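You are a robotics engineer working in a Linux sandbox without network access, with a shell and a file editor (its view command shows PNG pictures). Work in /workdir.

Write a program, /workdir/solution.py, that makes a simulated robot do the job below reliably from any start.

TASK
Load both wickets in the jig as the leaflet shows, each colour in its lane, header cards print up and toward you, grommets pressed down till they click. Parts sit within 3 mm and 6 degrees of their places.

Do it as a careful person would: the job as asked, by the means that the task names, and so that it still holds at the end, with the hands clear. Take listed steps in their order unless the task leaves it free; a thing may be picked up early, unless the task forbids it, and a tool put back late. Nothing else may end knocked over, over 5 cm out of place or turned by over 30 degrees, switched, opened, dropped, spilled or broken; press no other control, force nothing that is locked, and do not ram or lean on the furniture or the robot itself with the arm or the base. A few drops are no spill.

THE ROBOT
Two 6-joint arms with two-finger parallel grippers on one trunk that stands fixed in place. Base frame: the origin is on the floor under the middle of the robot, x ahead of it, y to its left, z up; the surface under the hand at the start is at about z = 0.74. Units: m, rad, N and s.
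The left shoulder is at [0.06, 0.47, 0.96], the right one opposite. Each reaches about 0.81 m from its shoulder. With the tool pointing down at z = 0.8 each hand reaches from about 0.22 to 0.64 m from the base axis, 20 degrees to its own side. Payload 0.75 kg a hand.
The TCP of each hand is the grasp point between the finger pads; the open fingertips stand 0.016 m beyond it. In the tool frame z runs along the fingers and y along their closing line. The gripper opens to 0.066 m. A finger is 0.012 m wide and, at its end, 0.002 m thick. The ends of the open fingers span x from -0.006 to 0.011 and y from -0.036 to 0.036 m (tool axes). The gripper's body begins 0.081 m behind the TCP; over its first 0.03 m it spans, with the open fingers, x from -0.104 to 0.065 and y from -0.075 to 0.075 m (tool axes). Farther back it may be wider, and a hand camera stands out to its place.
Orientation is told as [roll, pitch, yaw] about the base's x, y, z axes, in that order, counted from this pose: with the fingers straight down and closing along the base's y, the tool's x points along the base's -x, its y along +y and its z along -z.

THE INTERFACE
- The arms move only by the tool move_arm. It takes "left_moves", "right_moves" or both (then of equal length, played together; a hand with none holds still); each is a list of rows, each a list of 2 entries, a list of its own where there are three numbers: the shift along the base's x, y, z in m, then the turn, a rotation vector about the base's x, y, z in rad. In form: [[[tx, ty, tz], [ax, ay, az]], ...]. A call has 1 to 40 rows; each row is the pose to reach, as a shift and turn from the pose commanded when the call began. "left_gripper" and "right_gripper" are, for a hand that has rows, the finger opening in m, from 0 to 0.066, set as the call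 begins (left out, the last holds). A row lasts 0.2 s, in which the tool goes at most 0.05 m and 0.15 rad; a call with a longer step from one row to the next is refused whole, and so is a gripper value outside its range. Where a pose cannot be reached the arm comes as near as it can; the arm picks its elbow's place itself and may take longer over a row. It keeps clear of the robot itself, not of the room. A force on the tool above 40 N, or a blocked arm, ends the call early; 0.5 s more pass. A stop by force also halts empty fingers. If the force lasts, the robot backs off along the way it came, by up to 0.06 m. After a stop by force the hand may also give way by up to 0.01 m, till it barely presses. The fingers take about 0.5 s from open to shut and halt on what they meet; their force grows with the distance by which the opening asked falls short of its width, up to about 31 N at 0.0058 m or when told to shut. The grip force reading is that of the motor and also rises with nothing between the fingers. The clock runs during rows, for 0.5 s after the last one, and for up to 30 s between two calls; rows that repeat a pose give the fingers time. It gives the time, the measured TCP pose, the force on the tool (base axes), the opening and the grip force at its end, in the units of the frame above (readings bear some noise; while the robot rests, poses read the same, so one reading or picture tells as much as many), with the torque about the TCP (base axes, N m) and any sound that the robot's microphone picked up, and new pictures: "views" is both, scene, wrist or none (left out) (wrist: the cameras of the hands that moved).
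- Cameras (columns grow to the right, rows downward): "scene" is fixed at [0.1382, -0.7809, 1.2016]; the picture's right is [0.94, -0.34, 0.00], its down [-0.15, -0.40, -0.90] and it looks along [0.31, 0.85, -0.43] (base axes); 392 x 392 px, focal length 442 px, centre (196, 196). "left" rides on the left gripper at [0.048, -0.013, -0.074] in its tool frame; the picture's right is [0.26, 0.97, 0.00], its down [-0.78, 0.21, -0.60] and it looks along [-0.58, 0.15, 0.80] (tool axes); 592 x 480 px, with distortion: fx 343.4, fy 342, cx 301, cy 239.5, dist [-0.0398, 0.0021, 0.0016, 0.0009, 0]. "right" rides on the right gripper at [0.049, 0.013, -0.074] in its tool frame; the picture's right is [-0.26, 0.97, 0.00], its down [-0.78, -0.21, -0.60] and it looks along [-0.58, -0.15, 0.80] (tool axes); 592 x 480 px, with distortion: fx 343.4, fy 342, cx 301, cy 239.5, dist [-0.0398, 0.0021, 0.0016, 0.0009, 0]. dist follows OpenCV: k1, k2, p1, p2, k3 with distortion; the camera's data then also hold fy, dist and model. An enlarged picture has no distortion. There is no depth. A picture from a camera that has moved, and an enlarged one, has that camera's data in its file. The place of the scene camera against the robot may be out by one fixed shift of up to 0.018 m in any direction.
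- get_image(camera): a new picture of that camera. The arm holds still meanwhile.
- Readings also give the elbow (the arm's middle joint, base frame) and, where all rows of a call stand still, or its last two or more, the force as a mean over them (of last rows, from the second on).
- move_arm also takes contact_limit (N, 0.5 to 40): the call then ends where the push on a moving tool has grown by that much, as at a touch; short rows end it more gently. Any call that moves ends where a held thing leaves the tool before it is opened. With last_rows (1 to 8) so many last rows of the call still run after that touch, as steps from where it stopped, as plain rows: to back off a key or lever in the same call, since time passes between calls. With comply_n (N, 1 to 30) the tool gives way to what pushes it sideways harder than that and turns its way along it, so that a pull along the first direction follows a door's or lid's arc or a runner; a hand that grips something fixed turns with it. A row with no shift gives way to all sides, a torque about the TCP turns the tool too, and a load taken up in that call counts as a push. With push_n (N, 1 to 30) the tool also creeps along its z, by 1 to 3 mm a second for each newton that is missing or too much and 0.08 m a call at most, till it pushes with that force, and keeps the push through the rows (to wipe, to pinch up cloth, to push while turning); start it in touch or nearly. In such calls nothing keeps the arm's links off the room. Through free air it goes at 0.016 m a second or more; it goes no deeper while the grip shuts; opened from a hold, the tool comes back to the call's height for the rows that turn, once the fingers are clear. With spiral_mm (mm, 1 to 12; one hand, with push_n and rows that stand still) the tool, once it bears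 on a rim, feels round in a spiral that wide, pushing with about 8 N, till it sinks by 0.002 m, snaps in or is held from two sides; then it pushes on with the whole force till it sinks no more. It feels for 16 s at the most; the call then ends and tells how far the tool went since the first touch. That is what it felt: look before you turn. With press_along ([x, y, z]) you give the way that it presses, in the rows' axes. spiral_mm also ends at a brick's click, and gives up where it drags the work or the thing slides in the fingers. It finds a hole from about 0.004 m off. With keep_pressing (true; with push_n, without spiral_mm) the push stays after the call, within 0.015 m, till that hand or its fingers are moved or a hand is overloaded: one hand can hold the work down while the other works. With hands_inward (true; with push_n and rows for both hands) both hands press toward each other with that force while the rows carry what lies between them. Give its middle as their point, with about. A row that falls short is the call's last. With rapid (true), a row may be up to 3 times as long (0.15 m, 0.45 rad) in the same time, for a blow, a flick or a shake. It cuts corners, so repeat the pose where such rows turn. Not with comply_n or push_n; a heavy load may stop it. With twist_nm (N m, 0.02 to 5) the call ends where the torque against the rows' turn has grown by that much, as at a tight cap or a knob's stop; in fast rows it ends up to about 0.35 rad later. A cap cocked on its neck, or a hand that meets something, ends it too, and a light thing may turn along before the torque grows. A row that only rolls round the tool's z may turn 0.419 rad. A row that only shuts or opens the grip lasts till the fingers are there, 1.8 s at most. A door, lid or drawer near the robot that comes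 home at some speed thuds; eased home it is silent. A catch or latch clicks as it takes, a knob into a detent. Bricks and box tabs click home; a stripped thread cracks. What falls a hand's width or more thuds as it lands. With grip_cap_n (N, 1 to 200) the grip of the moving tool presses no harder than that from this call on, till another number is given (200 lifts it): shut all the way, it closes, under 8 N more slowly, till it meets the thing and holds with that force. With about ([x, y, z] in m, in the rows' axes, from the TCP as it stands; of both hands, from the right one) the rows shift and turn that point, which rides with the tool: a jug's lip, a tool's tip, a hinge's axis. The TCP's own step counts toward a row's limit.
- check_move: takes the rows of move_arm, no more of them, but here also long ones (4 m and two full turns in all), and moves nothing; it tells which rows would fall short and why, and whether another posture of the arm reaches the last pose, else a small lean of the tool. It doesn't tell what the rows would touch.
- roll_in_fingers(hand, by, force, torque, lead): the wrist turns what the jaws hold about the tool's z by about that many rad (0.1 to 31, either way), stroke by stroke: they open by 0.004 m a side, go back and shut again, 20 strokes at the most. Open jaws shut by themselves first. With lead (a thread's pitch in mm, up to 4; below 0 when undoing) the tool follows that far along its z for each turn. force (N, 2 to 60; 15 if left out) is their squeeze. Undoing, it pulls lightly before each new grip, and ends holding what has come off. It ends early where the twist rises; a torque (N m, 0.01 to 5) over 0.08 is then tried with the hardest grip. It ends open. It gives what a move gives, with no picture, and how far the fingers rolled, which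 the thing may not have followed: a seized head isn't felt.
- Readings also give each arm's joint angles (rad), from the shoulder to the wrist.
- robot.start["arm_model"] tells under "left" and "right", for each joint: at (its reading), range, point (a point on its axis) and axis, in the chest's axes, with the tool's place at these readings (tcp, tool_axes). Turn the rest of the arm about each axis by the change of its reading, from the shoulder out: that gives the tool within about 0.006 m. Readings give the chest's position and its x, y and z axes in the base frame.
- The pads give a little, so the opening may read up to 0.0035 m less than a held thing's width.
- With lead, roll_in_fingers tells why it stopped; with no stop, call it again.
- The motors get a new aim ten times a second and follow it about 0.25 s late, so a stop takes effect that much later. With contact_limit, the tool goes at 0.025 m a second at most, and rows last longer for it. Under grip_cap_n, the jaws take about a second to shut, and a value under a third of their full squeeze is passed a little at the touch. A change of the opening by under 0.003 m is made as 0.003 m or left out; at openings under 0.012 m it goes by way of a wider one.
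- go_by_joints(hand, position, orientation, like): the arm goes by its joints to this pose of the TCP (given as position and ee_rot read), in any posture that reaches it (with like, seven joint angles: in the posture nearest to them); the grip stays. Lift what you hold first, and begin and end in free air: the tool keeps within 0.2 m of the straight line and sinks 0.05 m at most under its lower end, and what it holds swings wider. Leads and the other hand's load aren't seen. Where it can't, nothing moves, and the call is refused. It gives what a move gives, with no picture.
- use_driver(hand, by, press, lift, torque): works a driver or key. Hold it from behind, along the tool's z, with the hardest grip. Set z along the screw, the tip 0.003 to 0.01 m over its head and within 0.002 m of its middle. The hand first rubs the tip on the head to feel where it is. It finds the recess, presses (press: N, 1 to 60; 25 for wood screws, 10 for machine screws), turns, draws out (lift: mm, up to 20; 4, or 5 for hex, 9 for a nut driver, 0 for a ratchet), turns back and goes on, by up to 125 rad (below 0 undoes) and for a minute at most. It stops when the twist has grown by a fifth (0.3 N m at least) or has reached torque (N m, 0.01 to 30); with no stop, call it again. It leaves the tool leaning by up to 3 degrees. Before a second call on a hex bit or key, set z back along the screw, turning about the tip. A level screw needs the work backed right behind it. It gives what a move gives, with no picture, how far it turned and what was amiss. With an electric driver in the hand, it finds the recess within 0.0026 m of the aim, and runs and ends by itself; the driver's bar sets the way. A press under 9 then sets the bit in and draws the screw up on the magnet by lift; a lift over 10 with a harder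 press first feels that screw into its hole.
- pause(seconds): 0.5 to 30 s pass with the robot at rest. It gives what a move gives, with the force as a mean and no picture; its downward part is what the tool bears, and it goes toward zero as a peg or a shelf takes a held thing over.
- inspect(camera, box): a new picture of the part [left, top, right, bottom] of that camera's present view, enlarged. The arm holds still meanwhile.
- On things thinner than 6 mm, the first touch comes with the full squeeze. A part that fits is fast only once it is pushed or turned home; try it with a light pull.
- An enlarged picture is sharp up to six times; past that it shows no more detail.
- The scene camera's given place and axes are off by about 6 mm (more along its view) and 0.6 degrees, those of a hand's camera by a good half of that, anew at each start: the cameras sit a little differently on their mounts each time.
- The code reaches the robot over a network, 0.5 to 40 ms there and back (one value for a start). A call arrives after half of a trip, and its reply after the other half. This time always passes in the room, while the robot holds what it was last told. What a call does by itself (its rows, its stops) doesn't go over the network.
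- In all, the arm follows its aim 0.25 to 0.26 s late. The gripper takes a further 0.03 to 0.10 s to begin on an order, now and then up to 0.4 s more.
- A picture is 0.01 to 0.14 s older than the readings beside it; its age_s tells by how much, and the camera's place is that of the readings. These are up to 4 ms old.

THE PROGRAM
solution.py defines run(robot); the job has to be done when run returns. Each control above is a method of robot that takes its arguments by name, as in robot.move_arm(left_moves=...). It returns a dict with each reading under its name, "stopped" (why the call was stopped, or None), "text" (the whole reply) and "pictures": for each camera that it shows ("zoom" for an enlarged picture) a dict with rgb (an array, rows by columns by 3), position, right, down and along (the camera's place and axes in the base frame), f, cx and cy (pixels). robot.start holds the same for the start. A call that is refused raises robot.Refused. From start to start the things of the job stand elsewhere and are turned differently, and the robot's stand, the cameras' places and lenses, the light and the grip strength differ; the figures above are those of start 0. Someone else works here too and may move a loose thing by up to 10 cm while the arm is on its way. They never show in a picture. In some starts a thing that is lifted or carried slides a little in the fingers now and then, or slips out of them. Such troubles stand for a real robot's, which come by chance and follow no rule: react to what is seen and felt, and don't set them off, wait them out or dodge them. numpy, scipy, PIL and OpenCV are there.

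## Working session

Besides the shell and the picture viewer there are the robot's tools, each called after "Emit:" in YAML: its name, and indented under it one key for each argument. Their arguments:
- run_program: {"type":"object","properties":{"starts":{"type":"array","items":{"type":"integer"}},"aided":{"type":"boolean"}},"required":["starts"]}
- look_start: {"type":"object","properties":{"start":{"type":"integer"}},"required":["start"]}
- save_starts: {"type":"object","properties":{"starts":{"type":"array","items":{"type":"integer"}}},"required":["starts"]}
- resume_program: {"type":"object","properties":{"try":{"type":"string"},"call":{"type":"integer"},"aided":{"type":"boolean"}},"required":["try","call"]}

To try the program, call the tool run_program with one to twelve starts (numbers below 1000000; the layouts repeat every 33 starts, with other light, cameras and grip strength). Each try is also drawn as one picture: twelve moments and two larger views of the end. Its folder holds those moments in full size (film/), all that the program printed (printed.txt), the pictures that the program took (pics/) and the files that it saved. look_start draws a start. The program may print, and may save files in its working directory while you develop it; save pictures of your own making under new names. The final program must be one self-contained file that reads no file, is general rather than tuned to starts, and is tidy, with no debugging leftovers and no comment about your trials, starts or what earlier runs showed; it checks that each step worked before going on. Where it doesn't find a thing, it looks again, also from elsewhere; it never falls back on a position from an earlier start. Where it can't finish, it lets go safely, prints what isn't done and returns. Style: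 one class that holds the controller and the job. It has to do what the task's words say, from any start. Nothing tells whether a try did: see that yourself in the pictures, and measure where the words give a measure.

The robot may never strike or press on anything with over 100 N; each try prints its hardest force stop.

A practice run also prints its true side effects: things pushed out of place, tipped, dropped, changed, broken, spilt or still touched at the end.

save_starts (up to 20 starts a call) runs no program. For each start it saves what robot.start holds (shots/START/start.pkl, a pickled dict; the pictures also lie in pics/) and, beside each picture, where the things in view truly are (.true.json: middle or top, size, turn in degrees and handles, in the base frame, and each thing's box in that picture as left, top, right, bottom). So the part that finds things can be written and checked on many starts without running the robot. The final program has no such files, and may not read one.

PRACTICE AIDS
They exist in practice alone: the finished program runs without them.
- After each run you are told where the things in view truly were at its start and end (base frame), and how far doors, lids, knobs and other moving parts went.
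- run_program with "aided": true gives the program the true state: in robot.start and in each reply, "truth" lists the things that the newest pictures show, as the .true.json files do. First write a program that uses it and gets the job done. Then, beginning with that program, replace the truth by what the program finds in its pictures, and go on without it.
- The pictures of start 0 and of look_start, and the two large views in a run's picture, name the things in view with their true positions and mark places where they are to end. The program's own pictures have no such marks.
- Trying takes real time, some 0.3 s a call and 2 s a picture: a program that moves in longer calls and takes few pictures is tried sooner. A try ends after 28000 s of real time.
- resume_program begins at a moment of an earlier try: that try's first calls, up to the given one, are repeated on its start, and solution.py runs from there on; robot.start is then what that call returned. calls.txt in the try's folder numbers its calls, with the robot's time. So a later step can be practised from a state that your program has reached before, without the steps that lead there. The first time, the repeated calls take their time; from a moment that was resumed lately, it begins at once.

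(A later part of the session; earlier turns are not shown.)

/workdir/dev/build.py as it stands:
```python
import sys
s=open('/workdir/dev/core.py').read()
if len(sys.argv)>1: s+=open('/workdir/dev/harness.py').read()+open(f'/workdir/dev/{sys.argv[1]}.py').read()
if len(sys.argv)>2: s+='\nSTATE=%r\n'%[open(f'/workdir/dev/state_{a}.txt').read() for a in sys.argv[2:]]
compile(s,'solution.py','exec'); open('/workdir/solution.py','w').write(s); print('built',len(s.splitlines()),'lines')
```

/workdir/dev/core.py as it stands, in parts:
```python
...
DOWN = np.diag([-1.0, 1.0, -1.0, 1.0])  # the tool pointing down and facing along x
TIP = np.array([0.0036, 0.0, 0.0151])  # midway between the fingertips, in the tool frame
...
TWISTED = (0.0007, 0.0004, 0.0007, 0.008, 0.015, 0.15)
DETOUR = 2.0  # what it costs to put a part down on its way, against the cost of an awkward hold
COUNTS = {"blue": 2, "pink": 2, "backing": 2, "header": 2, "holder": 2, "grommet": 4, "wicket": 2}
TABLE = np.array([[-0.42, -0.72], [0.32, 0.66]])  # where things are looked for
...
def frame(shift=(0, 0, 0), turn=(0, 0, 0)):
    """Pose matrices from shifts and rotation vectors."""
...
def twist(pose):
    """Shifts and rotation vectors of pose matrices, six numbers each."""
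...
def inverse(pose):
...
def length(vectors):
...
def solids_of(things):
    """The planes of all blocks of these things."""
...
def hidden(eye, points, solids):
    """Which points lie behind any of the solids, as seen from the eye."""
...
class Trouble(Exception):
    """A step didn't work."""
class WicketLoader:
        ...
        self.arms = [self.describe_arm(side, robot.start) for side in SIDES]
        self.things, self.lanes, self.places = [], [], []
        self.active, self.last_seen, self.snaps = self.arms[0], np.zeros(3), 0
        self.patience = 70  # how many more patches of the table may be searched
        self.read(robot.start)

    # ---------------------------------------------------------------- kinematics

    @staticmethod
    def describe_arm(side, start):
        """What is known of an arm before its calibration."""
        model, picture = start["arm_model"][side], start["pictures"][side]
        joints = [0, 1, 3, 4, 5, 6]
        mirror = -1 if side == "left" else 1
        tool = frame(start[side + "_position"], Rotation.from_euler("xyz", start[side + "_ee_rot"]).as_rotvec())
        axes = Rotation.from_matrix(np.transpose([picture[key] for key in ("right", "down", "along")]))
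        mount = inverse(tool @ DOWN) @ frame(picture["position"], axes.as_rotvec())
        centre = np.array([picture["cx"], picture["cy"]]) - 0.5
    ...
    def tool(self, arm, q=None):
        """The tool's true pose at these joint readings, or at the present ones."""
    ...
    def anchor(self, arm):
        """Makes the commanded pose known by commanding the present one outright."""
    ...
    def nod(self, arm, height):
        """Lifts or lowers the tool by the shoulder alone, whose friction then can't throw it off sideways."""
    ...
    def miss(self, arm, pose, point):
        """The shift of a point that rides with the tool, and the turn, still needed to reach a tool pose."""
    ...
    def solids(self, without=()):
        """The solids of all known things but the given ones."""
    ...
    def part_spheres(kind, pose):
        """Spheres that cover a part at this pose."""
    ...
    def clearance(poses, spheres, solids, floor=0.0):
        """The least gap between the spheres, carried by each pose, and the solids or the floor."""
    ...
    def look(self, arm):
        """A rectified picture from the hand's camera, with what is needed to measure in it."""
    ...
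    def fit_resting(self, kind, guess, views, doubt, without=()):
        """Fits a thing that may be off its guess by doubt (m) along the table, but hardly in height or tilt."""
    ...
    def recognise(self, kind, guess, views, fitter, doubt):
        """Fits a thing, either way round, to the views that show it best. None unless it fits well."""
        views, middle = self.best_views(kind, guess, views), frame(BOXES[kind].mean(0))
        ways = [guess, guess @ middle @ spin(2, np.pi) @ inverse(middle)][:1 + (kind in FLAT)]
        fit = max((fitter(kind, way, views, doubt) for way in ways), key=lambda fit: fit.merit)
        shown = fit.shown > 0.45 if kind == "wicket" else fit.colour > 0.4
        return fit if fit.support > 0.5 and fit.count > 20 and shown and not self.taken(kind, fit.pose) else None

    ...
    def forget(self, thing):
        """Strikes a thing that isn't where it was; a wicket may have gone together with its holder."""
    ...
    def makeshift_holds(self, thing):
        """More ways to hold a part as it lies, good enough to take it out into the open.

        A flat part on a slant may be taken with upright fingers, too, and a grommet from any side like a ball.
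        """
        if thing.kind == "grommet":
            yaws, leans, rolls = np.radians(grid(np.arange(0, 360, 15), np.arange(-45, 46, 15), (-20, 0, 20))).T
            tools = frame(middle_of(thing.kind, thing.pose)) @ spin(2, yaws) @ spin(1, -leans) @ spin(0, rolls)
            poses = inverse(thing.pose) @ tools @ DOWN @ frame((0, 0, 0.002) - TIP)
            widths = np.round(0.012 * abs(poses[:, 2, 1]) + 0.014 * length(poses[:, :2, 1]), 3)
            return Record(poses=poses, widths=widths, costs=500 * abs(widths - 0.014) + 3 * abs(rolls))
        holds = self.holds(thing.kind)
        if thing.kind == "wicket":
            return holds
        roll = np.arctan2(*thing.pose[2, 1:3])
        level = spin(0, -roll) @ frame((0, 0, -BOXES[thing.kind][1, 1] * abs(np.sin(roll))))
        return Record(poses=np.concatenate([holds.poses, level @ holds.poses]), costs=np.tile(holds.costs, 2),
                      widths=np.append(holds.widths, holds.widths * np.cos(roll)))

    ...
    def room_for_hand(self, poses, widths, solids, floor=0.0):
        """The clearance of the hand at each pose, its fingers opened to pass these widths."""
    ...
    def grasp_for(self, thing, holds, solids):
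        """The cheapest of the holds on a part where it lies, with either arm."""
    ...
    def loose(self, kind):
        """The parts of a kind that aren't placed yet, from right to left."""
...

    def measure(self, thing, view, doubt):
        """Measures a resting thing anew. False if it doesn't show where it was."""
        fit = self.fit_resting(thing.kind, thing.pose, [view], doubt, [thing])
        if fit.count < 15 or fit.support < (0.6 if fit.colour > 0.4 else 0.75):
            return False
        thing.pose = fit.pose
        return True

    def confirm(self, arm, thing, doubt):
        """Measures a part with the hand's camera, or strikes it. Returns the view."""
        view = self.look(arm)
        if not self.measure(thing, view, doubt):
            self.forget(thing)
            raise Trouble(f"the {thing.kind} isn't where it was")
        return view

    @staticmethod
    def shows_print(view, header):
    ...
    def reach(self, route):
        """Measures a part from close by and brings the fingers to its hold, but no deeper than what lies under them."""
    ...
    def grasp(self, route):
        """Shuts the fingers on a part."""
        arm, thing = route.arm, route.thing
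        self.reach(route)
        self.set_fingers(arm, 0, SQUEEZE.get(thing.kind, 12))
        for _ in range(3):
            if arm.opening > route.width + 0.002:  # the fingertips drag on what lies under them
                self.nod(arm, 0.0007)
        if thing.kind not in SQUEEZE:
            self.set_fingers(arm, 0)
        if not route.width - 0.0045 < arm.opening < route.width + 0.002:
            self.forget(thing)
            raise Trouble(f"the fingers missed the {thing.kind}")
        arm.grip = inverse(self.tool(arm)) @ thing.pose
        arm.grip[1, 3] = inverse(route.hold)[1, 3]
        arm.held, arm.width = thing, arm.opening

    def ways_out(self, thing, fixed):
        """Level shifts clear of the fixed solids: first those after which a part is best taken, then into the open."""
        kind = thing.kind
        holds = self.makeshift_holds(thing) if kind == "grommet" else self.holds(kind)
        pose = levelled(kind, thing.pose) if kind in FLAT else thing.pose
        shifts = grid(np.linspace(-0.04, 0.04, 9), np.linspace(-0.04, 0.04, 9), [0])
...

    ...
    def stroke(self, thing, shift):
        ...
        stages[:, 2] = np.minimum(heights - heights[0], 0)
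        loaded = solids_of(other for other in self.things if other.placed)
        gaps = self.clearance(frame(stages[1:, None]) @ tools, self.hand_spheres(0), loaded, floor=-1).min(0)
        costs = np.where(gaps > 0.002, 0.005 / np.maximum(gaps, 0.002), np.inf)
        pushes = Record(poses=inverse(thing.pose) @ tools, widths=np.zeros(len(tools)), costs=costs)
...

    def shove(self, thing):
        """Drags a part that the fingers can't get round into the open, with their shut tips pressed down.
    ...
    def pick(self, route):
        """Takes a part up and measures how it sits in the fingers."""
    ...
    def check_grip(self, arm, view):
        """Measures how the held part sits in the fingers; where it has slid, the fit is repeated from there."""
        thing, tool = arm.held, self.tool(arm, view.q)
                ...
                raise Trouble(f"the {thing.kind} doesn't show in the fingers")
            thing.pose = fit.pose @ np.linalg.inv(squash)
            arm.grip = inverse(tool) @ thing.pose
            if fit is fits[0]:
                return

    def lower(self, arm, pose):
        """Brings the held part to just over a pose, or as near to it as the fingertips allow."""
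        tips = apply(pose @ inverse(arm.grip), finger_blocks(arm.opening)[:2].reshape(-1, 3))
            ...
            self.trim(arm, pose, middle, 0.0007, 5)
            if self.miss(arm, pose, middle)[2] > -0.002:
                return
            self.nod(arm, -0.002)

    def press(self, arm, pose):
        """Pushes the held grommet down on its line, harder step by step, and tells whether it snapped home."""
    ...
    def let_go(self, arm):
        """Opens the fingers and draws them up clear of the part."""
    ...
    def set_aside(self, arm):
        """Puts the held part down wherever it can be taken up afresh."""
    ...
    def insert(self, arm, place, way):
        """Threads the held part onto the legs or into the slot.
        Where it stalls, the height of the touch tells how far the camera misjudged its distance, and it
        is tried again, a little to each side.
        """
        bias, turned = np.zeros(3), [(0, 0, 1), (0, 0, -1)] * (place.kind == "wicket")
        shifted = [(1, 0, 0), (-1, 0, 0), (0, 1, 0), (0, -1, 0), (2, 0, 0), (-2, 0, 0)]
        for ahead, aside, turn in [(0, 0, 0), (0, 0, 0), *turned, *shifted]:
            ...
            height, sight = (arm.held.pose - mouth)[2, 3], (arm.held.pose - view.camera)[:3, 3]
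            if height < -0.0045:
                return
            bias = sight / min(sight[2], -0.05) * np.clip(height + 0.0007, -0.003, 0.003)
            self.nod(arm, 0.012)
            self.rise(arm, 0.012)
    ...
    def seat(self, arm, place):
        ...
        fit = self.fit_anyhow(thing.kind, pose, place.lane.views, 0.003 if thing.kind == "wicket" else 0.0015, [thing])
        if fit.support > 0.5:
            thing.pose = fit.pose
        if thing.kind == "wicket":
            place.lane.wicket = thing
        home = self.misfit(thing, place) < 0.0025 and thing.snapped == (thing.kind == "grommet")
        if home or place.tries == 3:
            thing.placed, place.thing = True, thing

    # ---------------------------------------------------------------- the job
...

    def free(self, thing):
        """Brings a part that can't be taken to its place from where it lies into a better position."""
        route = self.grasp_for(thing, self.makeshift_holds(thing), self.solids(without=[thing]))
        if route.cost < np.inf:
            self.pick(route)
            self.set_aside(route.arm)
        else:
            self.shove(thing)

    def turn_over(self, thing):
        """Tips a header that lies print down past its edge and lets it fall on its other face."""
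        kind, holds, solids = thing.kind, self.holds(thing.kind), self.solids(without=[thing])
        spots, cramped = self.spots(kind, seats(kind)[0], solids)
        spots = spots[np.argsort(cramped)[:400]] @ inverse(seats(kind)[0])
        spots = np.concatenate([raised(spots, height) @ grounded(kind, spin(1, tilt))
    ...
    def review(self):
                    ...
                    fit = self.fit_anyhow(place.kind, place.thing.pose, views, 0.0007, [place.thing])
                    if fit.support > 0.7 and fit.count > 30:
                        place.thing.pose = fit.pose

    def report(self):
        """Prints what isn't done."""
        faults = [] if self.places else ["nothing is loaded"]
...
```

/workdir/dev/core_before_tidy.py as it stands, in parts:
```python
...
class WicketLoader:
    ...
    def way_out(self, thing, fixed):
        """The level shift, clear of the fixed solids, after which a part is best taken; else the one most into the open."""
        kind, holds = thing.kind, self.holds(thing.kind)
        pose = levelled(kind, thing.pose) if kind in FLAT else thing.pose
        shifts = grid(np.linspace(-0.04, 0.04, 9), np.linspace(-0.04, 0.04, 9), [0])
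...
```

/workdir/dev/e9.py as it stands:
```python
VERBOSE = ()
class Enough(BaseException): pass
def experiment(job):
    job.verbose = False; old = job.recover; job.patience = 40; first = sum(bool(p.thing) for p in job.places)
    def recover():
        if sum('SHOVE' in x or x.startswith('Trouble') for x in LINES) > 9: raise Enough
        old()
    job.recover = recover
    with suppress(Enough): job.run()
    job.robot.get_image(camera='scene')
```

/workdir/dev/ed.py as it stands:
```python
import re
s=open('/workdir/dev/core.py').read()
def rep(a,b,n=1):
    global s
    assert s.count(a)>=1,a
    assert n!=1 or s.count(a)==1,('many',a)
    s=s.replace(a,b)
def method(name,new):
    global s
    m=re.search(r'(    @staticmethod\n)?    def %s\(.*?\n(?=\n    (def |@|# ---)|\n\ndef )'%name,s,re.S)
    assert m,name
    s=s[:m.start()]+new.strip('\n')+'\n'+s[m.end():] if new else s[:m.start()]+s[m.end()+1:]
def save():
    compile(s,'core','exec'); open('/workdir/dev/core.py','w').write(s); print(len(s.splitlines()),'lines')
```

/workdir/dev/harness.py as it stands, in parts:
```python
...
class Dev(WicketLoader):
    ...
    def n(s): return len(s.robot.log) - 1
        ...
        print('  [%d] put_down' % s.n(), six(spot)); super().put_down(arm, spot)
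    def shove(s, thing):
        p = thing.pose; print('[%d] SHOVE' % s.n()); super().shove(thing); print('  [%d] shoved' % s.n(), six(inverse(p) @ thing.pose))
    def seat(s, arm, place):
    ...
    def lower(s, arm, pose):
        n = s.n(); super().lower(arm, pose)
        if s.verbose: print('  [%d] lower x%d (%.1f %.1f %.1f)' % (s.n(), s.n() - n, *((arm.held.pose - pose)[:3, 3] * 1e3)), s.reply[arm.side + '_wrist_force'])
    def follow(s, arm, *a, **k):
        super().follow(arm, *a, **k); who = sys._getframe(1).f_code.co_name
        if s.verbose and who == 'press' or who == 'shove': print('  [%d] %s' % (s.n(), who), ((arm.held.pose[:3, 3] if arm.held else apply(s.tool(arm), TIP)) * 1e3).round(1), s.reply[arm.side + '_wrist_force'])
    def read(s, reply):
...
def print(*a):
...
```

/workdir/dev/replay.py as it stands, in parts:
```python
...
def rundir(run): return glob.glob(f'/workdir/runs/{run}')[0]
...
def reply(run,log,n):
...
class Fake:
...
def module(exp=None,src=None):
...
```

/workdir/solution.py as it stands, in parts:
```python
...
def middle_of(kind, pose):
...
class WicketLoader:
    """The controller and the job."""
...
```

View /workdir/dev/t.png

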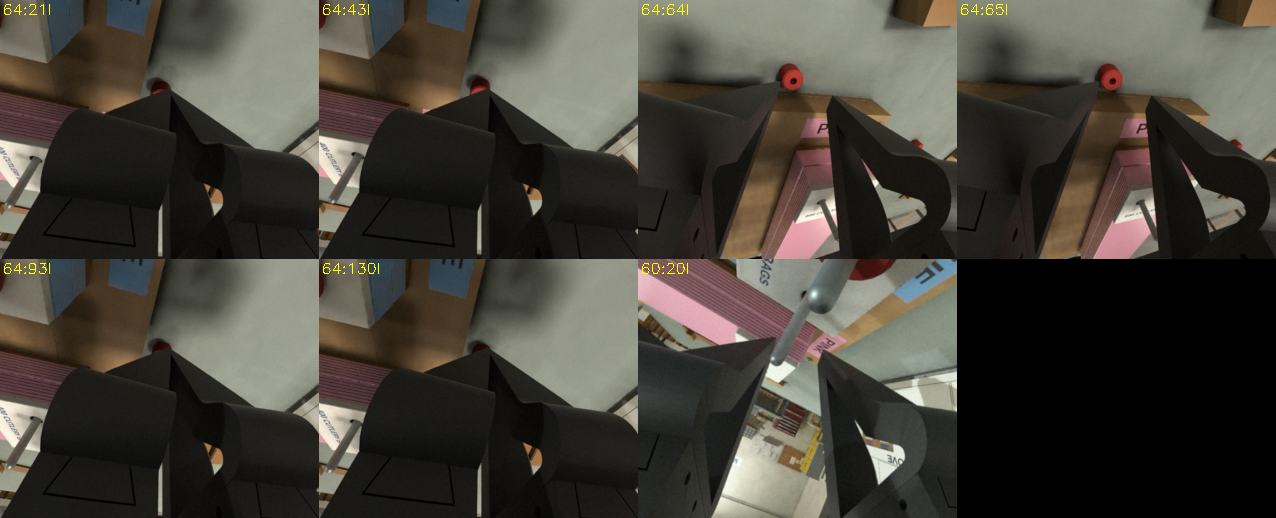

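```bash
cd /workdir && python - <<'E'
import sys; sys.path.insert(0,'/workdir/dev')
from ed import *
method('measure','''    def measure(self, thing, view, doubt):
        """Measures a resting thing anew. False if it doesn't show where it was, None if that place is hidden."""
        fit = self.fit_resting(thing.kind, thing.pose, [view], doubt, [thing])
        if fit.count < 15:
            return None
        if fit.support < (0.6 if fit.colour > 0.4 else 0.75):
            return False
        thing.pose = fit.pose
        return True
''')
method('confirm','''    def confirm(self, arm, thing, doubt):
        """Measures a part with the hand's camera, or strikes it; a stray grommet may be hidden. Returns the view."""
        view = self.look(arm)
        shows = self.measure(thing, view, doubt)
        if not (shows or shows is None and thing.kind == "grommet" and thing.astray):
            self.forget(thing)
            raise Trouble(f"the {thing.kind} isn't where it was")
        return view
''')
rep('''        if not route.width - 0.0045 < arm.opening < route.width + 0.002:
''','''        least = 0.012 if thing.kind == "grommet" else route.width  # a grommet may turn between the pads
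        if not least - 0.0045 < arm.opening < route.width + 0.002:
''')
rep('''            poses = inverse(thing.pose) @ tools @ DOWN @ frame((0, 0, 0.002) - TIP)
            widths = np.round(0.012 * abs(poses[:, 2, 1]) + 0.014 * length(poses[:, :2, 1]), 3)
            return Record(poses=poses, widths=widths, costs=500 * abs(widths - 0.014) + 3 * abs(rolls))
''','''            poses = inverse(thing.pose) @ tools @ DOWN @ frame((0, 0, 0.002) - TIP)
            widths = np.round(0.012 * abs(poses[:, 2, 1]) + 0.014 * length(poses[:, :2, 1]), 3)
            clear = self.room_for_hand(thing.pose @ poses, widths, self.loaded(), floor=-1) > 0.001
            costs = np.where(clear, 500 * abs(widths - 0.014) + 3 * abs(rolls), np.inf)
            return Record(poses=poses, widths=widths, costs=costs)
''')
rep('''    @staticmethod
    def hand_spheres(opening):''','''    def loaded(self):
        """The solids of the parts that are in their places."""
        return solids_of(thing for thing in self.things if thing.placed)

    @staticmethod
    def hand_spheres(opening):''')
rep('''        loaded = solids_of(other for other in self.things if other.placed)
        gaps = self.clearance(frame(stages[1:, None]) @ tools, self.hand_spheres(0), loaded, floor=-1).min(0)
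''','''        gaps = self.clearance(frame(stages[:, None]) @ tools, self.hand_spheres(0), self.loaded(), floor=-1).min(0)
''')
rep('''        kind = thing.kind
        holds = self.makeshift_holds(thing) if kind == "grommet" else self.holds(kind)
''','''        kind, holds = thing.kind, self.holds(thing.kind)
''')
rep('''            thing.pose = fit.pose @ np.linalg.inv(squash)
            arm.grip = inverse(tool) @ thing.pose
            if fit is fits[0]:
                return
''','''            last, thing.pose = thing.pose, fit.pose @ np.linalg.inv(squash)
            arm.grip, slip = inverse(tool) @ thing.pose, twist(inverse(last) @ thing.pose)
            if fit is fits[0] or length(slip[:3]) < 0.005 and length(slip[3:]) < 0.07:
                return
''')
rep("where it has slid, the fit is repeated from there.","where it has slid far, the fit is repeated from there.")
rep('''        """Brings the held part to just over a pose, or as near to it as the fingertips allow."""''',
'''        """Brings the held part to just over a pose, as near as the fingertips allow. Tells how far it fell short."""''')
rep('''            if self.miss(arm, pose, middle)[2] > -0.002:
                return
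            self.nod(arm, -0.002)
''','''            if self.miss(arm, pose, middle)[2] > -0.002:
                break
            self.nod(arm, -0.002)
        return -self.miss(arm, pose, middle)[2]
''')
rep('''        is tried again, a little to each side.
        """
        bias, turned = np.zeros(3), [(0, 0, 1), (0, 0, -1)] * (place.kind == "wicket")
''','''        is tried again, a little to each side. A wicket's distance is so unsure that it has to go down fully.
        """
        wire, bias = place.kind == "wicket", np.zeros(3)
        turned, doubt = ([(0, 0, 1), (0, 0, -1)], 0.007) if wire else ([], 0.003)
''')
rep('''            if height < -0.0045:
                return
            bias = sight / min(sight[2], -0.05) * np.clip(height + 0.0007, -0.003, 0.003)
''','''            if height < -0.0045 and not (wire and self.lower(arm, place.pose @ way) > 0.008):
                return
            bias = sight / min(sight[2], -0.05) * np.clip(height + 0.0007, -doubt, doubt)
''')
rep('''        if fit.support > 0.5:
            thing.pose = fit.pose
        if thing.kind == "wicket":
            place.lane.wicket = thing
''','''        if fit.support > 0.5:
            thing.pose = fit.pose
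        elif not thing.snapped:
            self.forget(thing)
            raise Trouble(f"the {thing.kind} doesn't show in its place")
        if thing.kind == "wicket":
            place.lane.wicket = thing
''')
rep("if home or place.tries == 3:","if home or place.tries >= 3:")
rep('''                    if fit.support > 0.7 and fit.count > 30:
                        place.thing.pose = fit.pose
''','''                    if fit.support > 0.7 and fit.count > 30:
                        place.thing.pose = fit.pose
                    elif fit.support < 0.3 and fit.count > 30:
                        place.thing = None
''')
save()
E
awk 'length>120' dev/core.py; grep -n "def lower" -A3 dev/harness.py | cut -c1-150; sed -n 103,108p dev/core.py
```

```text
1888 lines
110:    def lower(s, arm, pose):
111-        n = s.n(); super().lower(arm, pose)
112-        if s.verbose: print('  [%d] lower x%d (%.1f %.1f %.1f)' % (s.n(), s.n() - n, *((arm.held.pose - pose)[:3, 3] * 1e3)), s.reply[arm.side + '
113-    def follow(s, arm, *a, **k):
def twist(pose):
    """Shifts and rotation vectors of pose matrices, six numbers each."""
    turn = Rotation.from_matrix(pose[..., :3, :3].reshape(-1, 3, 3)).as_rotvec()
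    return np.concatenate([pose[..., :3, 3], turn.reshape(pose.shape[:-2] + (3,))], -1)
```

```bash
cd /workdir && python - <<'E'
import sys; sys.path.insert(0,'/workdir/dev')
from ed import *
rep('''        if fit.support > 0.5:
            thing.pose = fit.pose
        elif not thing.snapped:''','''        if fit.support > 0.4:
            thing.pose = fit.pose
        elif not thing.snapped:''')
save()
s=open('dev/harness.py').read()
s=s.replace("n = s.n(); super().lower(arm, pose)\n","n = s.n(); r = super().lower(arm, pose)\n")
s=s.replace("if s.verbose: print('  [%d] lower x%d","if s.verbose or r > 0.003: print('  [%d] lower x%d")
s=s.replace("s.reply[arm.side + '_wrist_force'])\n    def follow","s.reply[arm.side + '_wrist_force'])\n        return r\n    def follow")
open('dev/harness.py','w').write(s)
s=open('dev/e9.py').read().replace("> 9: raise","> 9 or job.places[LAST].thing: raise")
open('dev/e9.py','w').write(s)
s=open('dev/build.py').read().replace("compile(s","if len(sys.argv)>2: import os; s+='LAST=%s\\n'%os.environ.get('LAST',-1)\ncompile(s")
open('dev/build.py','w').write(s)
E
sed -n 110,114p dev/harness.py | cut -c1-100; python dev/ckpt.py 050_start60 119; LAST=1 python dev/build.py e9 050_start60_119
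```

```text
1888 lines
    def lower(s, arm, pose):
        n = s.n(); r = super().lower(arm, pose)
        if s.verbose or r > 0.003: print('  [%d] lower x%d (%.1f %.1f %.1f)' % (s.n(), s.n() - n, *(
        return r
    def follow(s, arm, *a, **k):
built 2048 linescheckpoint 050_start60_119
```

Emit:
resume_program:
  try: "050_start60"
  call: 119
  aided: true

```text
start 60: the program ran to its end; ended at 397 s after 127 calls; force stops 0; side effects: none; picture: runs/054_start60/film.png
truly, at the start (base frame, m): wire wicket middle [0.534, 0.319, 0.786], turned -58.0 degrees; backing card middle [0.303, 0.454, 0.756], turned -95.0 degrees; blue bag wad middle [0.305, 0.269, 0.747], turned -88.0 degrees; blue bag wad middle [0.343, 0.357, 0.747], turned -86.0 degrees; header card middle [0.454, 0.441, 0.756], turned -95.0 degrees; wire wicket middle [0.495, -0.085, 0.786], turned -86.0 degrees; backing card middle [0.367, -0.259, 0.756], turned -94.0 degrees; pink bag wad middle [0.33, -0.065, 0.747], turned -79.0 degrees; pink bag wad middle [0.347, -0.169, 0.747], turned -92.0 degrees; header card middle [0.519, -0.268, 0.756], turned -94.0 degrees; rubber grommet middle [0.551, 0.104, 0.746], turned 166.0 degrees; rubber grommet middle [0.626, -0.17, 0.746], turned 172.0 degrees; rubber grommet middle [0.351, -0.328, 0.746], turned 35.0 degrees; card rest middle [0.414, -0.262, 0.747], turned -94.0 degrees; wire holder middle [0.495, -0.085, 0.753], turned -86.0 degrees; wire holder middle [0.534, 0.319, 0.753], turned -58.0 degrees
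truly, at the end (base frame, m): wire wicket middle [0.48, 0.152, 0.786], turned -90.0 degrees; backing card middle [0.303, 0.454, 0.756], turned -95.0 degrees; blue bag wad middle [0.305, 0.269, 0.747], turned -88.0 degrees; blue bag wad middle [0.343, 0.357, 0.747], turned -86.0 degrees; header card middle [0.454, 0.441, 0.756], turned -95.0 degrees; wire wicket middle [0.48, 0.048, 0.786], turned -91.0 degrees; backing card middle [0.367, -0.259, 0.756], turned -94.0 degrees; pink bag wad middle [0.33, -0.065, 0.747], turned -79.0 degrees; pink bag wad middle [0.347, -0.169, 0.747], turned -92.0 degrees; header card middle [0.519, -0.268, 0.756], turned -94.0 degrees; rubber grommet middle [0.626, -0.17, 0.746], turned 172.0 degrees; rubber grommet middle [0.351, -0.328, 0.746], turned 35.0 degrees; wire holder middle [0.494, -0.086, 0.753], turned -87.0 degrees; leaflet middle [0.706, 0.086, 0.873], turned -89.0 degrees; wire holder middle [0.53, 0.319, 0.753], turned -58.0 degrees; card rest middle [0.414, -0.262, 0.747], turned -94.0 degrees
real 73 s []
```

```bash
cd /workdir && cat runs/054*/dev.txt | cut -c1-150; python dev/build.py e9 050_start49_796 050_start64_1015
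```

```text
[0] PICK wick r c3.2 y45 l25 at(1,-15,50)
  [35] thread x17 (0.2 -0.1 -4.2)
  [67] thread x26 (1.1 -0.9 -4.4)
  [96] seated [ 0.7  0.2 -3.4] s0.91 true[-1. -0.  3.] y0 t0 
[96] PICK AGAIN wicket
  [126] seated [ 1.  -0.4 -0.6] s0.87 true[-1.  0.  1.] y-1 t0 
built 2048 lines
```

Emit:
resume_program:
  try: "050_start49"
  call: 796
  aided: true

```text
start 49: the program ran to its end; ended at 1490 s after 116 calls; force stops 0; side effects: none; picture: runs/055_start49/film.png
truly, at the start (base frame, m): wire wicket middle [0.484, 0.156, 0.786], turned -61.0 degrees; backing card middle [0.524, 0.347, 0.756], turned -92.0 degrees; blue bag wad middle [0.371, 0.202, 0.747], turned -12.0 degrees; blue bag wad middle [0.549, 0.459, 0.747], turned 102.0 degrees; header card middle [0.676, 0.342, 0.756], turned -92.0 degrees; wire wicket middle [0.634, -0.117, 0.786], turned -115.0 degrees; backing card middle [0.386, -0.351, 0.756], turned -88.0 degrees; pink bag wad middle [0.35, -0.169, 0.747], turned -99.0 degrees; pink bag wad middle [0.399, -0.268, 0.747], turned -92.0 degrees; header card middle [0.538, -0.346, 0.756], turned -88.0 degrees; rubber grommet middle [0.626, -0.022, 0.746], turned 160.0 degrees; rubber grommet middle [0.645, 0.118, 0.746], turned -171.0 degrees; rubber grommet middle [0.6, -0.295, 0.746], turned -13.0 degrees; rubber grommet middle [0.431, -0.435, 0.746], turned -143.0 degrees; wire holder middle [0.484, 0.156, 0.753], turned -61.0 degrees; card rest middle [0.433, -0.349, 0.747], turned -88.0 degrees
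truly, at the end (base frame, m): wire wicket middle [0.53, 0.052, 0.786], turned -90.0 degrees; backing card middle [0.452, 0.053, 0.768], turned -90.0 degrees; blue bag wad middle [0.452, 0.052, 0.777], turned -90.0 degrees; blue bag wad middle [0.452, 0.052, 0.791], turned -90.0 degrees; header card middle [0.524, 0.052, 0.8], turned -90.0 degrees; wire wicket middle [0.529, -0.052, 0.786], turned -90.0 degrees; backing card middle [0.453, -0.053, 0.768], turned -90.0 degrees; pink bag wad middle [0.453, -0.051, 0.777], turned -90.0 degrees; pink bag wad middle [0.451, -0.053, 0.791], turned -90.0 degrees; header card middle [0.525, -0.052, 0.8], turned -90.0 degrees; rubber grommet middle [0.53, 0.068, 0.808], turned -26.0 degrees; rubber grommet middle [0.558, 0.061, 0.772], turned 171.0 degrees; rubber grommet middle [0.431, -0.435, 0.746], turned -143.0 degrees; wire holder middle [0.484, 0.157, 0.753], turned -61.0 degrees; wire holder middle [0.632, -0.118, 0.753], turned -115.0 degrees; leaflet middle [0.801, 0.006, 0.873], turned -86.0 degrees
real 189 s ["Trouble: the grommet can't be reached", "Trouble: the grommet can't be reached", "Trouble: the grommet can't be reached", "Trouble: the grommet can't be reached", "Trouble: the grommet can't be reached"]
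```

Emit:
resume_program:
  try: "050_start64"
  call: 1015
  aided: true

```text
start 64: the program ran to its end; ended at 1711 s after 153 calls; force stops 0; side effects: none; picture: runs/056_start64/film.png
truly, at the start (base frame, m): wire wicket middle [0.601, 0.227, 0.786], turned -82.0 degrees; backing card middle [0.353, 0.457, 0.756], turned -82.0 degrees; blue bag wad middle [0.368, 0.256, 0.747], turned -86.0 degrees; blue bag wad middle [0.329, 0.358, 0.747], turned -84.0 degrees; header card middle [0.504, 0.478, 0.756], turned -82.0 degrees; wire wicket middle [0.617, -0.003, 0.786], turned -76.0 degrees; backing card middle [0.378, -0.257, 0.756], turned -101.0 degrees; pink bag wad middle [0.328, -0.057, 0.747], turned -84.0 degrees; pink bag wad middle [0.323, -0.163, 0.747], turned -88.0 degrees; header card middle [0.527, -0.287, 0.756], turned -101.0 degrees; rubber grommet middle [0.429, 0.573, 0.746], turned 97.0 degrees; rubber grommet middle [0.454, 0.343, 0.746], turned 155.0 degrees; rubber grommet middle [0.586, 0.124, 0.746], turned -131.0 degrees; rubber grommet middle [0.466, -0.112, 0.746], turned 131.0 degrees; card rest middle [0.424, -0.266, 0.747], turned -101.0 degrees; wire holder middle [0.601, 0.227, 0.753], turned -82.0 degrees
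truly, at the end (base frame, m): wire wicket middle [0.48, 0.152, 0.786], turned -90.0 degrees; backing card middle [0.403, 0.152, 0.768], turned -90.0 degrees; blue bag wad middle [0.403, 0.152, 0.777], turned -90.0 degrees; blue bag wad middle [0.403, 0.152, 0.791], turned -90.0 degrees; header card middle [0.475, 0.152, 0.8], turned -90.0 degrees; wire wicket middle [0.48, 0.048, 0.786], turned -90.0 degrees; backing card middle [0.403, 0.047, 0.768], turned -90.0 degrees; pink bag wad middle [0.403, 0.048, 0.777], turned -90.0 degrees; pink bag wad middle [0.403, 0.048, 0.791], turned -90.0 degrees; header card middle [0.475, 0.048, 0.8], turned -90.0 degrees; rubber grommet middle [0.48, 0.168, 0.808], turned 34.0 degrees; rubber grommet middle [0.48, 0.136, 0.808], turned 104.0 degrees; rubber grommet middle [0.48, 0.064, 0.808], turned -159.0 degrees; rubber grommet middle [0.48, 0.032, 0.808], turned 157.0 degrees; card rest middle [0.4, 0.463, 0.747], turned -82.0 degrees; card rest middle [0.424, -0.266, 0.747], turned -101.0 degrees
real 123 s ['Done: both wickets are loaded.']
```

```bash
cd /workdir && for r in runs/055* runs/056*; do echo $r; grep -v best_fit $r/dev.txt | cut -c1-150; done
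```

```text
runs/055_start49
  [28] FOUND grommet [28. 61. 32.] y180 t5 true[-0. -0.  0.] y261 t0
[28] SHOVE
Trouble: the grommet can't be reached
  [41] FOUND grommet [-59. 131.   3.] y79 t83 true[ 59. -63.  65.] y64 t0
[41] SHOVE
Trouble: the grommet can't be reached
  [77] FOUND grommet [28. 61. 31.] y177 t5 true[ 0. -0.  1.] y261 t0
[77] SHOVE
Trouble: the grommet can't be reached
  [96] FOUND grommet [28. 61. 31.] y178 t6 true[ 0. -0.  1.] y261 t0
[96] SHOVE
Trouble: the grommet can't be reached
  [115] FOUND grommet [28. 61. 31.] y178 t5 true[ 0. -0.  1.] y261 t0
[115] SHOVE
Trouble: the grommet can't be reached
runs/056_start64
  [17] FOUND grommet [ 59. -17.   4.] y150 t2 true[-1.  0.  2.] y-52 t0
[17] PICK grom l c12.3 y30 l-10 at(0,0,7)
  [58] thread x20 (-0.6 0.0 -6.1)
  [83] seated [ 0.1 -0.4  0.1] s0.88 true[-0.  0. -0.] y-68 t0 snap
[83] PICK grom r c1.8 y15 l25 at(0,0,6)
  [119] thread x15 (-1.6 -1.2 -8.4)
  [142] seated [ 0.2 -0.   0.2] s0.63 true[-0.  0. -0.] y247 t0 snap
Done: both wickets are loaded.
```

```bash
cd /workdir && sed -n '/def likeness/,/def edge_field/p;/def locate/,/def edge_offsets/p' dev/core.py
```

```text
    def likeness(view, kind):
        """How well each pixel has the thing's colour, from -1 to 1; 0 where the fingers are."""
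        red, green, blue = cv2.split(np.log(np.maximum(view.image, 0) + 4) - view.arm.table_colour)
        want_red, want_blue, darkest = COLOURS[kind]
        red, blue, strength = red - green, blue - green, float(np.hypot(want_red, want_blue))
        along, across = (red * want_red + blue * want_blue) / strength, (red * want_blue - blue * want_red) / strength
        glare = np.clip((view.image.min(-1) - 190) / 50, 0, 1) * (kind in WADS)
        miss = np.maximum(0.55 * strength * (1 - glare) - along, 0) + np.maximum(along - 1.3 * strength - 0.05, 0)
        miss = (miss / 0.06) ** 2 + (across / (0.1 if darkest > 0 else 0.05 + 0.12 * strength) / (1 + glare)) ** 2
        miss += (np.minimum(green - darkest, 0) / 0.1) ** 2
        return (2 * np.exp(-miss / 2) - 1) * view.free

    @staticmethod
    def edge_field(image, free):
    def locate(self, kind, guess, views, spread, pivot=None, without=()):
        """Fits a thing's edges to the views.

        spread holds the six standard deviations of the guess along and about the pivot's axes.
        The result tells the pose, the share of visible edge points that met an edge (support),
        their number, the share of the top that has the right colour, and the fit's information.
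        """
        pivot = guess @ frame(BOXES[kind].mean(0)) if pivot is None else pivot
        spread, seat = np.asarray(spread, float), inverse(pivot) @ guess
        solids = self.solids(without) if kind != "fingers" else np.zeros((0, 6, 4))
        clues = [self.clues(view, kind, guess, solids) for view in views]
        shifts = self.random.normal(size=(1500, 6)) * spread
        shifts[0] = 0
        for blur, scatter in ((6, 0.3), (3, 0.12), (2, 0.05), (1.2, 0)):
            poses = pivot @ frame(shifts[:, :3], shifts[:, 3:]) @ seat
            score = sum(self.agreement(clue, poses, blur) for clue in clues)
            score = score / max(score.max(), 1e-6) - 0.004 * ((shifts / spread) ** 2).sum(1)
            best = shifts[np.argsort(-score)[:40]]
            shifts = np.repeat(best, 20, 0)
            shifts += self.random.normal(size=shifts.shape) * spread * scatter
            shifts[::20] = best
        starts = (best[0], best[12], np.zeros(6))
        fits = [self.refine(kind, clues, pivot, seat, shift, spread, solids) for shift in starts]
        return max(fits, key=lambda fit: fit.merit)

    def clues(self, view, kind, pose, solids):
        """What one view offers for finding a thing near this pose."""
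        eye, (low, high) = view.camera[:3, 3], BOXES.get(kind, (0, 0))
        free = view.free if kind != "fingers" else cv2.erode(np.ones_like(view.free), np.ones((9, 9)), borderValue=0)
        points, directions = self.visible_edges(view, kind, pose, solids, 12)
        clue = Record(view=view, free=free, points=points, directions=directions, colour=None)
        if kind == "wicket":  # the glints along the wire would pass for its edges
            clue.view = Record(**vars(view))
            clue.view.image = cv2.morphologyEx(view.image, cv2.MORPH_OPEN, np.ones((5, 5)))
        if kind == "wicket" and not view.arm.held and (view.masked or pose[2, 2] < 0.7):
            # Dropped wire is known by being thin.
            size = 2 * int(3 * LEG_RADIUS * view.focal / length(middle_of(kind, pose) - eye)) + 3
            clue.thin = view.image - cv2.medianBlur(np.uint8(np.clip(view.image, 0, 255)), size)
            contrast = cv2.blur(clue.thin ** 2 @ np.ones(3, np.float32), (3, 3))
            clue.colour = (contrast - 60) / (contrast + 60) * free
            face = np.vstack([grid([0], [LEG_Y, -LEG_Y], np.linspace(0.008, 0.078, 10)),
                              grid([0], np.linspace(-0.012, 0.012, 5), [LEG_RADIUS])])
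        elif kind in COLOURS and kind != "leaflet" and view.arm.table_colour is not None:
            inset = np.linspace(0.2, 0.8, 4) if kind == "grommet" else np.linspace(0.06, 0.94, 6)
            clue.colour, face = self.likeness(view, kind), low + grid(inset, inset, [1]) * (high - low)
        if clue.colour is not None:
            clue.face = face[~hidden(eye, apply(pose, face), solids)]
            clue.colour = clue.colour if len(clue.face) else None
        clue.field = self.edge_field(clue.view.image, free)
        return clue

    @staticmethod
    def agreement(clue, poses, blur):
        """How well a view's edges and colours agree with each of the poses."""
        if not len(clue.points):
            return np.zeros(len(poses))
        poses = (inverse(clue.view.camera) @ poses).astype(np.float32)
        pixels = project(clue.view, apply(poses, clue.points))
        du, dv = np.moveaxis(project(clue.view, apply(poses, clue.points + 0.001 * clue.directions)) - pixels, -1, 0)
        field = sample(cv2.GaussianBlur(clue.field, (0, 0), blur), pixels)
        match = (field[..., 0] * (dv * dv - du * du) - field[..., 1] * 2 * du * dv) / (du * du + dv * dv + 1e-9)
        score = match.sum(1) * (1 + blur / 2)
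        if clue.colour is not None:
            face = project(clue.view, apply(poses, clue.face))
            colour = sample(cv2.GaussianBlur(clue.colour, (0, 0), blur / 2), face)
            score += 0.4 * len(clue.points) * colour.mean(1)
        return score

    def refine(self, kind, clues, pivot, seat, shift, spread, solids):
        """Draws a pose onto the nearest edges by robust least squares."""
        pose = pivot @ frame(shift[:3], shift[3:]) @ seat
        edges = [self.visible_edges(clue.view, kind, pose, solids, 5) for clue in clues]
        for reach in (5, 3, 2, 2):
            moved = pivot @ frame(shift[:3], shift[3:])
            found = [self.edge_offsets(clue, moved @ seat, *edge, moved[:3, 3], reach)
                     for clue, edge in zip(clues, edges)]
            slopes, offsets, weights = (np.concatenate(column) for column in zip(*found))
            slopes = (slopes.reshape(-1, 2, 3) @ pivot[:3, :3]).reshape(-1, 6)
            step = np.zeros(6)
            for _ in range(5):
                weighted = slopes.T * weights / (1 + ((slopes @ step - offsets) / (0.25 * reach)) ** 2)
                information = weighted @ slopes
                step = np.linalg.solve(information + np.diag(spread ** -2), weighted @ offsets - shift / spread ** 2)
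            shift = shift + step
        pose = pivot @ frame(shift[:3], shift[3:]) @ seat
        colours = [values_at(clue.view, clue.colour, apply(pose, clue.face))
                   for clue in clues if clue.colour is not None]
        colours = np.concatenate(colours + [[]])
        met = (weights > 0) & (abs(slopes @ step - offsets) < 1)
        support = met.sum() / max(len(met), 1)
        colour = np.mean(colours[colours != 0] > 0) if colours.any() else 1.0
        if kind == "wicket" and colours.any():  # its edges are faint, so its thinness counts as much
            support = (support + colour ** 2) / 2
        return Record(pose=pose, support=support, count=len(met), merit=(2 * support - 1) * len(met), pivot=moved,
                      colour=colour, shown=np.sum(colours > 0) / max(len(colours), 1), information=information)

    @staticmethod
    def edge_offsets(clue, pose, points, directions, centre, reach):
```

```bash
cd /workdir && cat > /tmp/col.py <<'E'
import sys,io,contextlib; sys.path.insert(0,'/workdir/dev')
from replay import *
run=sys.argv[1]; m=module(src=rundir(run)+'/solution.py'); out=[]
old=m.WicketLoader.recognise
def rec(s,kind,*a):
    f=old(s,kind,*a)
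    if f and kind=='grommet': out.append('%d %s s%.2f n%d c%.2f shown%.2f merit%.0f'%(s.n(),(m.middle_of(kind,f.pose)*1e3).round(),f.support,f.count,f.colour,f.shown,f.merit))
    return f
m.WicketLoader.recognise=rec
with contextlib.redirect_stdout(io.StringIO()):
    try: m.run(Fake(run,int(sys.argv[2])))
    except End as e: pass
print('\n'.join(out))
E
python /tmp/col.py 055_start49 80
```

```text
10 [-77. 164.   5.] s0.59 n141 c1.00 shown0.00 merit25
10 [-61. 135.   4.] s0.73 n107 c1.00 shown0.00 merit49
16 [-79. 164.  10.] s0.60 n92 c1.00 shown0.00 merit18
22 [28. 61. 31.] s0.67 n93 c0.96 shown0.77 merit31
22 [27. 63. 33.] s0.56 n87 c1.00 shown0.88 merit11
28 [28. 61. 32.] s0.77 n93 c0.97 shown0.97 merit51
28 [29. 62. 33.] s0.62 n104 c0.78 shown0.66 merit24
35 [-76. 162.   4.] s0.66 n119 c1.00 shown0.00 merit39
41 [-59. 131.   3.] s0.70 n152 c1.00 shown0.00 merit62
41 [-66. 142.   4.] s0.57 n156 c1.00 shown0.00 merit22
47 [-75. 160.   6.] s0.79 n131 c1.00 shown0.00 merit77
47 [-63. 137.   9.] s0.90 n135 c1.00 shown0.00 merit107
53 [-79. 164.   8.] s0.55 n80 c1.00 shown0.00 merit8
59 [-7. 74. 69.] s0.62 n24 c0.73 shown0.33 merit6
59 [-61. 134.   6.] s0.68 n114 c1.00 shown0.00 merit42
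59 [-69. 149.   7.] s0.65 n150 c1.00 shown0.00 merit44
59 [-76. 162.   7.] s0.55 n150 c1.00 shown0.00 merit14
65 [-59. 131.   5.] s0.65 n117 c1.00 shown0.00 merit35
71 [-8. 70. 74.] s0.78 n27 c0.42 shown0.10 merit15
71 [28. 61. 32.] s0.96 n28 c0.93 shown0.34 merit26
77 [28. 61. 31.] s0.75 n92 c1.00 shown0.97 merit46
77 [28. 62. 32.] s0.62 n106 c0.92 shown0.72 merit26
```

```bash
cd /workdir && python - <<'E'
import sys; sys.path.insert(0,'/workdir/dev')
from ed import *
rep('''        shown = fit.shown > 0.45 if kind == "wicket" else fit.colour > 0.4
''','''        shown = fit.colour > 0.4 and fit.shown >= {"wicket": 0.45, "grommet": 0.15}.get(kind, 0)
''')
rep('''            costs = np.where(clear, 500 * abs(widths - 0.014) + 3 * abs(rolls), np.inf)
''','''            costs = 500 * abs(widths - 0.014) + 3 * abs(rolls) + LAST_RESORT * ~clear
''')
rep('''DETOUR = 2.0  # what it costs to put a part down on its way, against the cost of an awkward hold
''','''# What it costs, against an awkward hold, to put a part down on its way, and to brush against what is loaded.
DETOUR, LAST_RESORT = 2.0, 100.0
''')
method('shove','''    def shove(self, route, light):
        """Drags a part that the fingers can't get round into the open, with their shut tips pressed down.

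        The light things may be swept along; they are looked for anew.
        """
        arm, thing = route.arm, route.thing
        self.reach(route)
        start = frame(route.run_up) @ self.tool(arm)
        for _ in range(4):
            rest = self.miss(arm, frame(route.shift) @ start, TIP)[:3] * (1, 1, 0) @ arm.base[:3, :3]
            if length(rest) > 0.005 and np.hypot(*self.reply[arm.side + "_wrist_force"][:2]) < 16:
                rows = [[(share * rest).tolist(), [0, 0, 0]] for share in np.clip(np.linspace(-0.3, 1, 20), 0, 1)]
                self.read(self.robot.move_arm(**{arm.side + "_moves": rows}, push_n=4))
        self.anchor(arm)
        thing.pose = frame(self.miss(arm, start, TIP)[:3] * (-1, -1, 0)) @ thing.pose
        self.let_go(arm)
        for other in light:
            spheres = self.part_spheres(other.kind, np.eye(4))
            if self.clearance(other.pose[None], spheres, solids_of([thing]), floor=-1) < 0:
                self.forget(other)
        self.confirm(arm, thing, 0.01)
''')
method('free','''    def free(self, thing):
        """Brings a part that can't be taken to its place from where it lies into a better position."""
        route = self.grasp_for(thing, self.makeshift_holds(thing), self.solids(without=[thing]))
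        light = [other for other in self.loose("grommet") if other is not thing]
        for shift in self.ways_out(thing, self.solids(without=[thing, *light])) if route.cost > LAST_RESORT else ():
            stroke = self.stroke(thing, shift)
            if stroke.cost < np.inf:
                return self.shove(stroke, light)
        if route.cost == np.inf:
            self.forget(thing)
            raise Trouble(f"the {thing.kind} can't be reached")
        self.pick(route)
        self.set_aside(route.arm)
''')
save()
s=open('dev/harness.py').read()
s=s.replace('''    def shove(s, thing):
        p = thing.pose; print('[%d] SHOVE' % s.n()); super().shove(thing);''','''    def shove(s, route, light):
        thing = route.thing; p = thing.pose; print('[%d] SHOVE' % s.n(), route.shift * 1e3); super().shove(route, light);''')
open('dev/harness.py','w').write(s)
E
awk 'length>120' dev/core.py; python dev/build.py e12; ls dev/e*.py; cat dev/e11.py dev/e5.py
```

```text
1888 lines
built 2047 lines
dev/e1.py
dev/e10.py
dev/e11.py
dev/e12.py
dev/e2.py
dev/e3.py
dev/e4.py
dev/e5.py
dev/e6.py
dev/e7.py
dev/e8.py
dev/e9.py
dev/ed.py
dev/ends.py
dev/exp_head.py
VERBOSE = ('wicket',)
class Enough(BaseException): pass
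def experiment(job):
    job.verbose = False; old = job.recover; job.patience = 25
    r = np.random.default_rng(int(1e4 * abs(job.robot.start['left_position'][0])))
    job.drops = {0: [r.uniform(.3, 1)], 1: [r.uniform(.3, 1)]}
    def recover():
        if sum('SHOVE' in x or x.startswith('Trouble') for x in LINES) > 14: raise Enough
        if job.places[1].thing: print('Done wickets'); raise Enough
        old()
    job.recover = recover
    with suppress(Enough): job.run()
    job.robot.get_image(camera='scene')
VERBOSE = ()
DROPS = {2: [0.5], 5: [0.6], 9: [0.5], 11: [0.4], 12: [0.7]}
def experiment(job):
    job.verbose = False; job.patience = 12
    job.run()
    job.robot.get_image(camera='scene')
```

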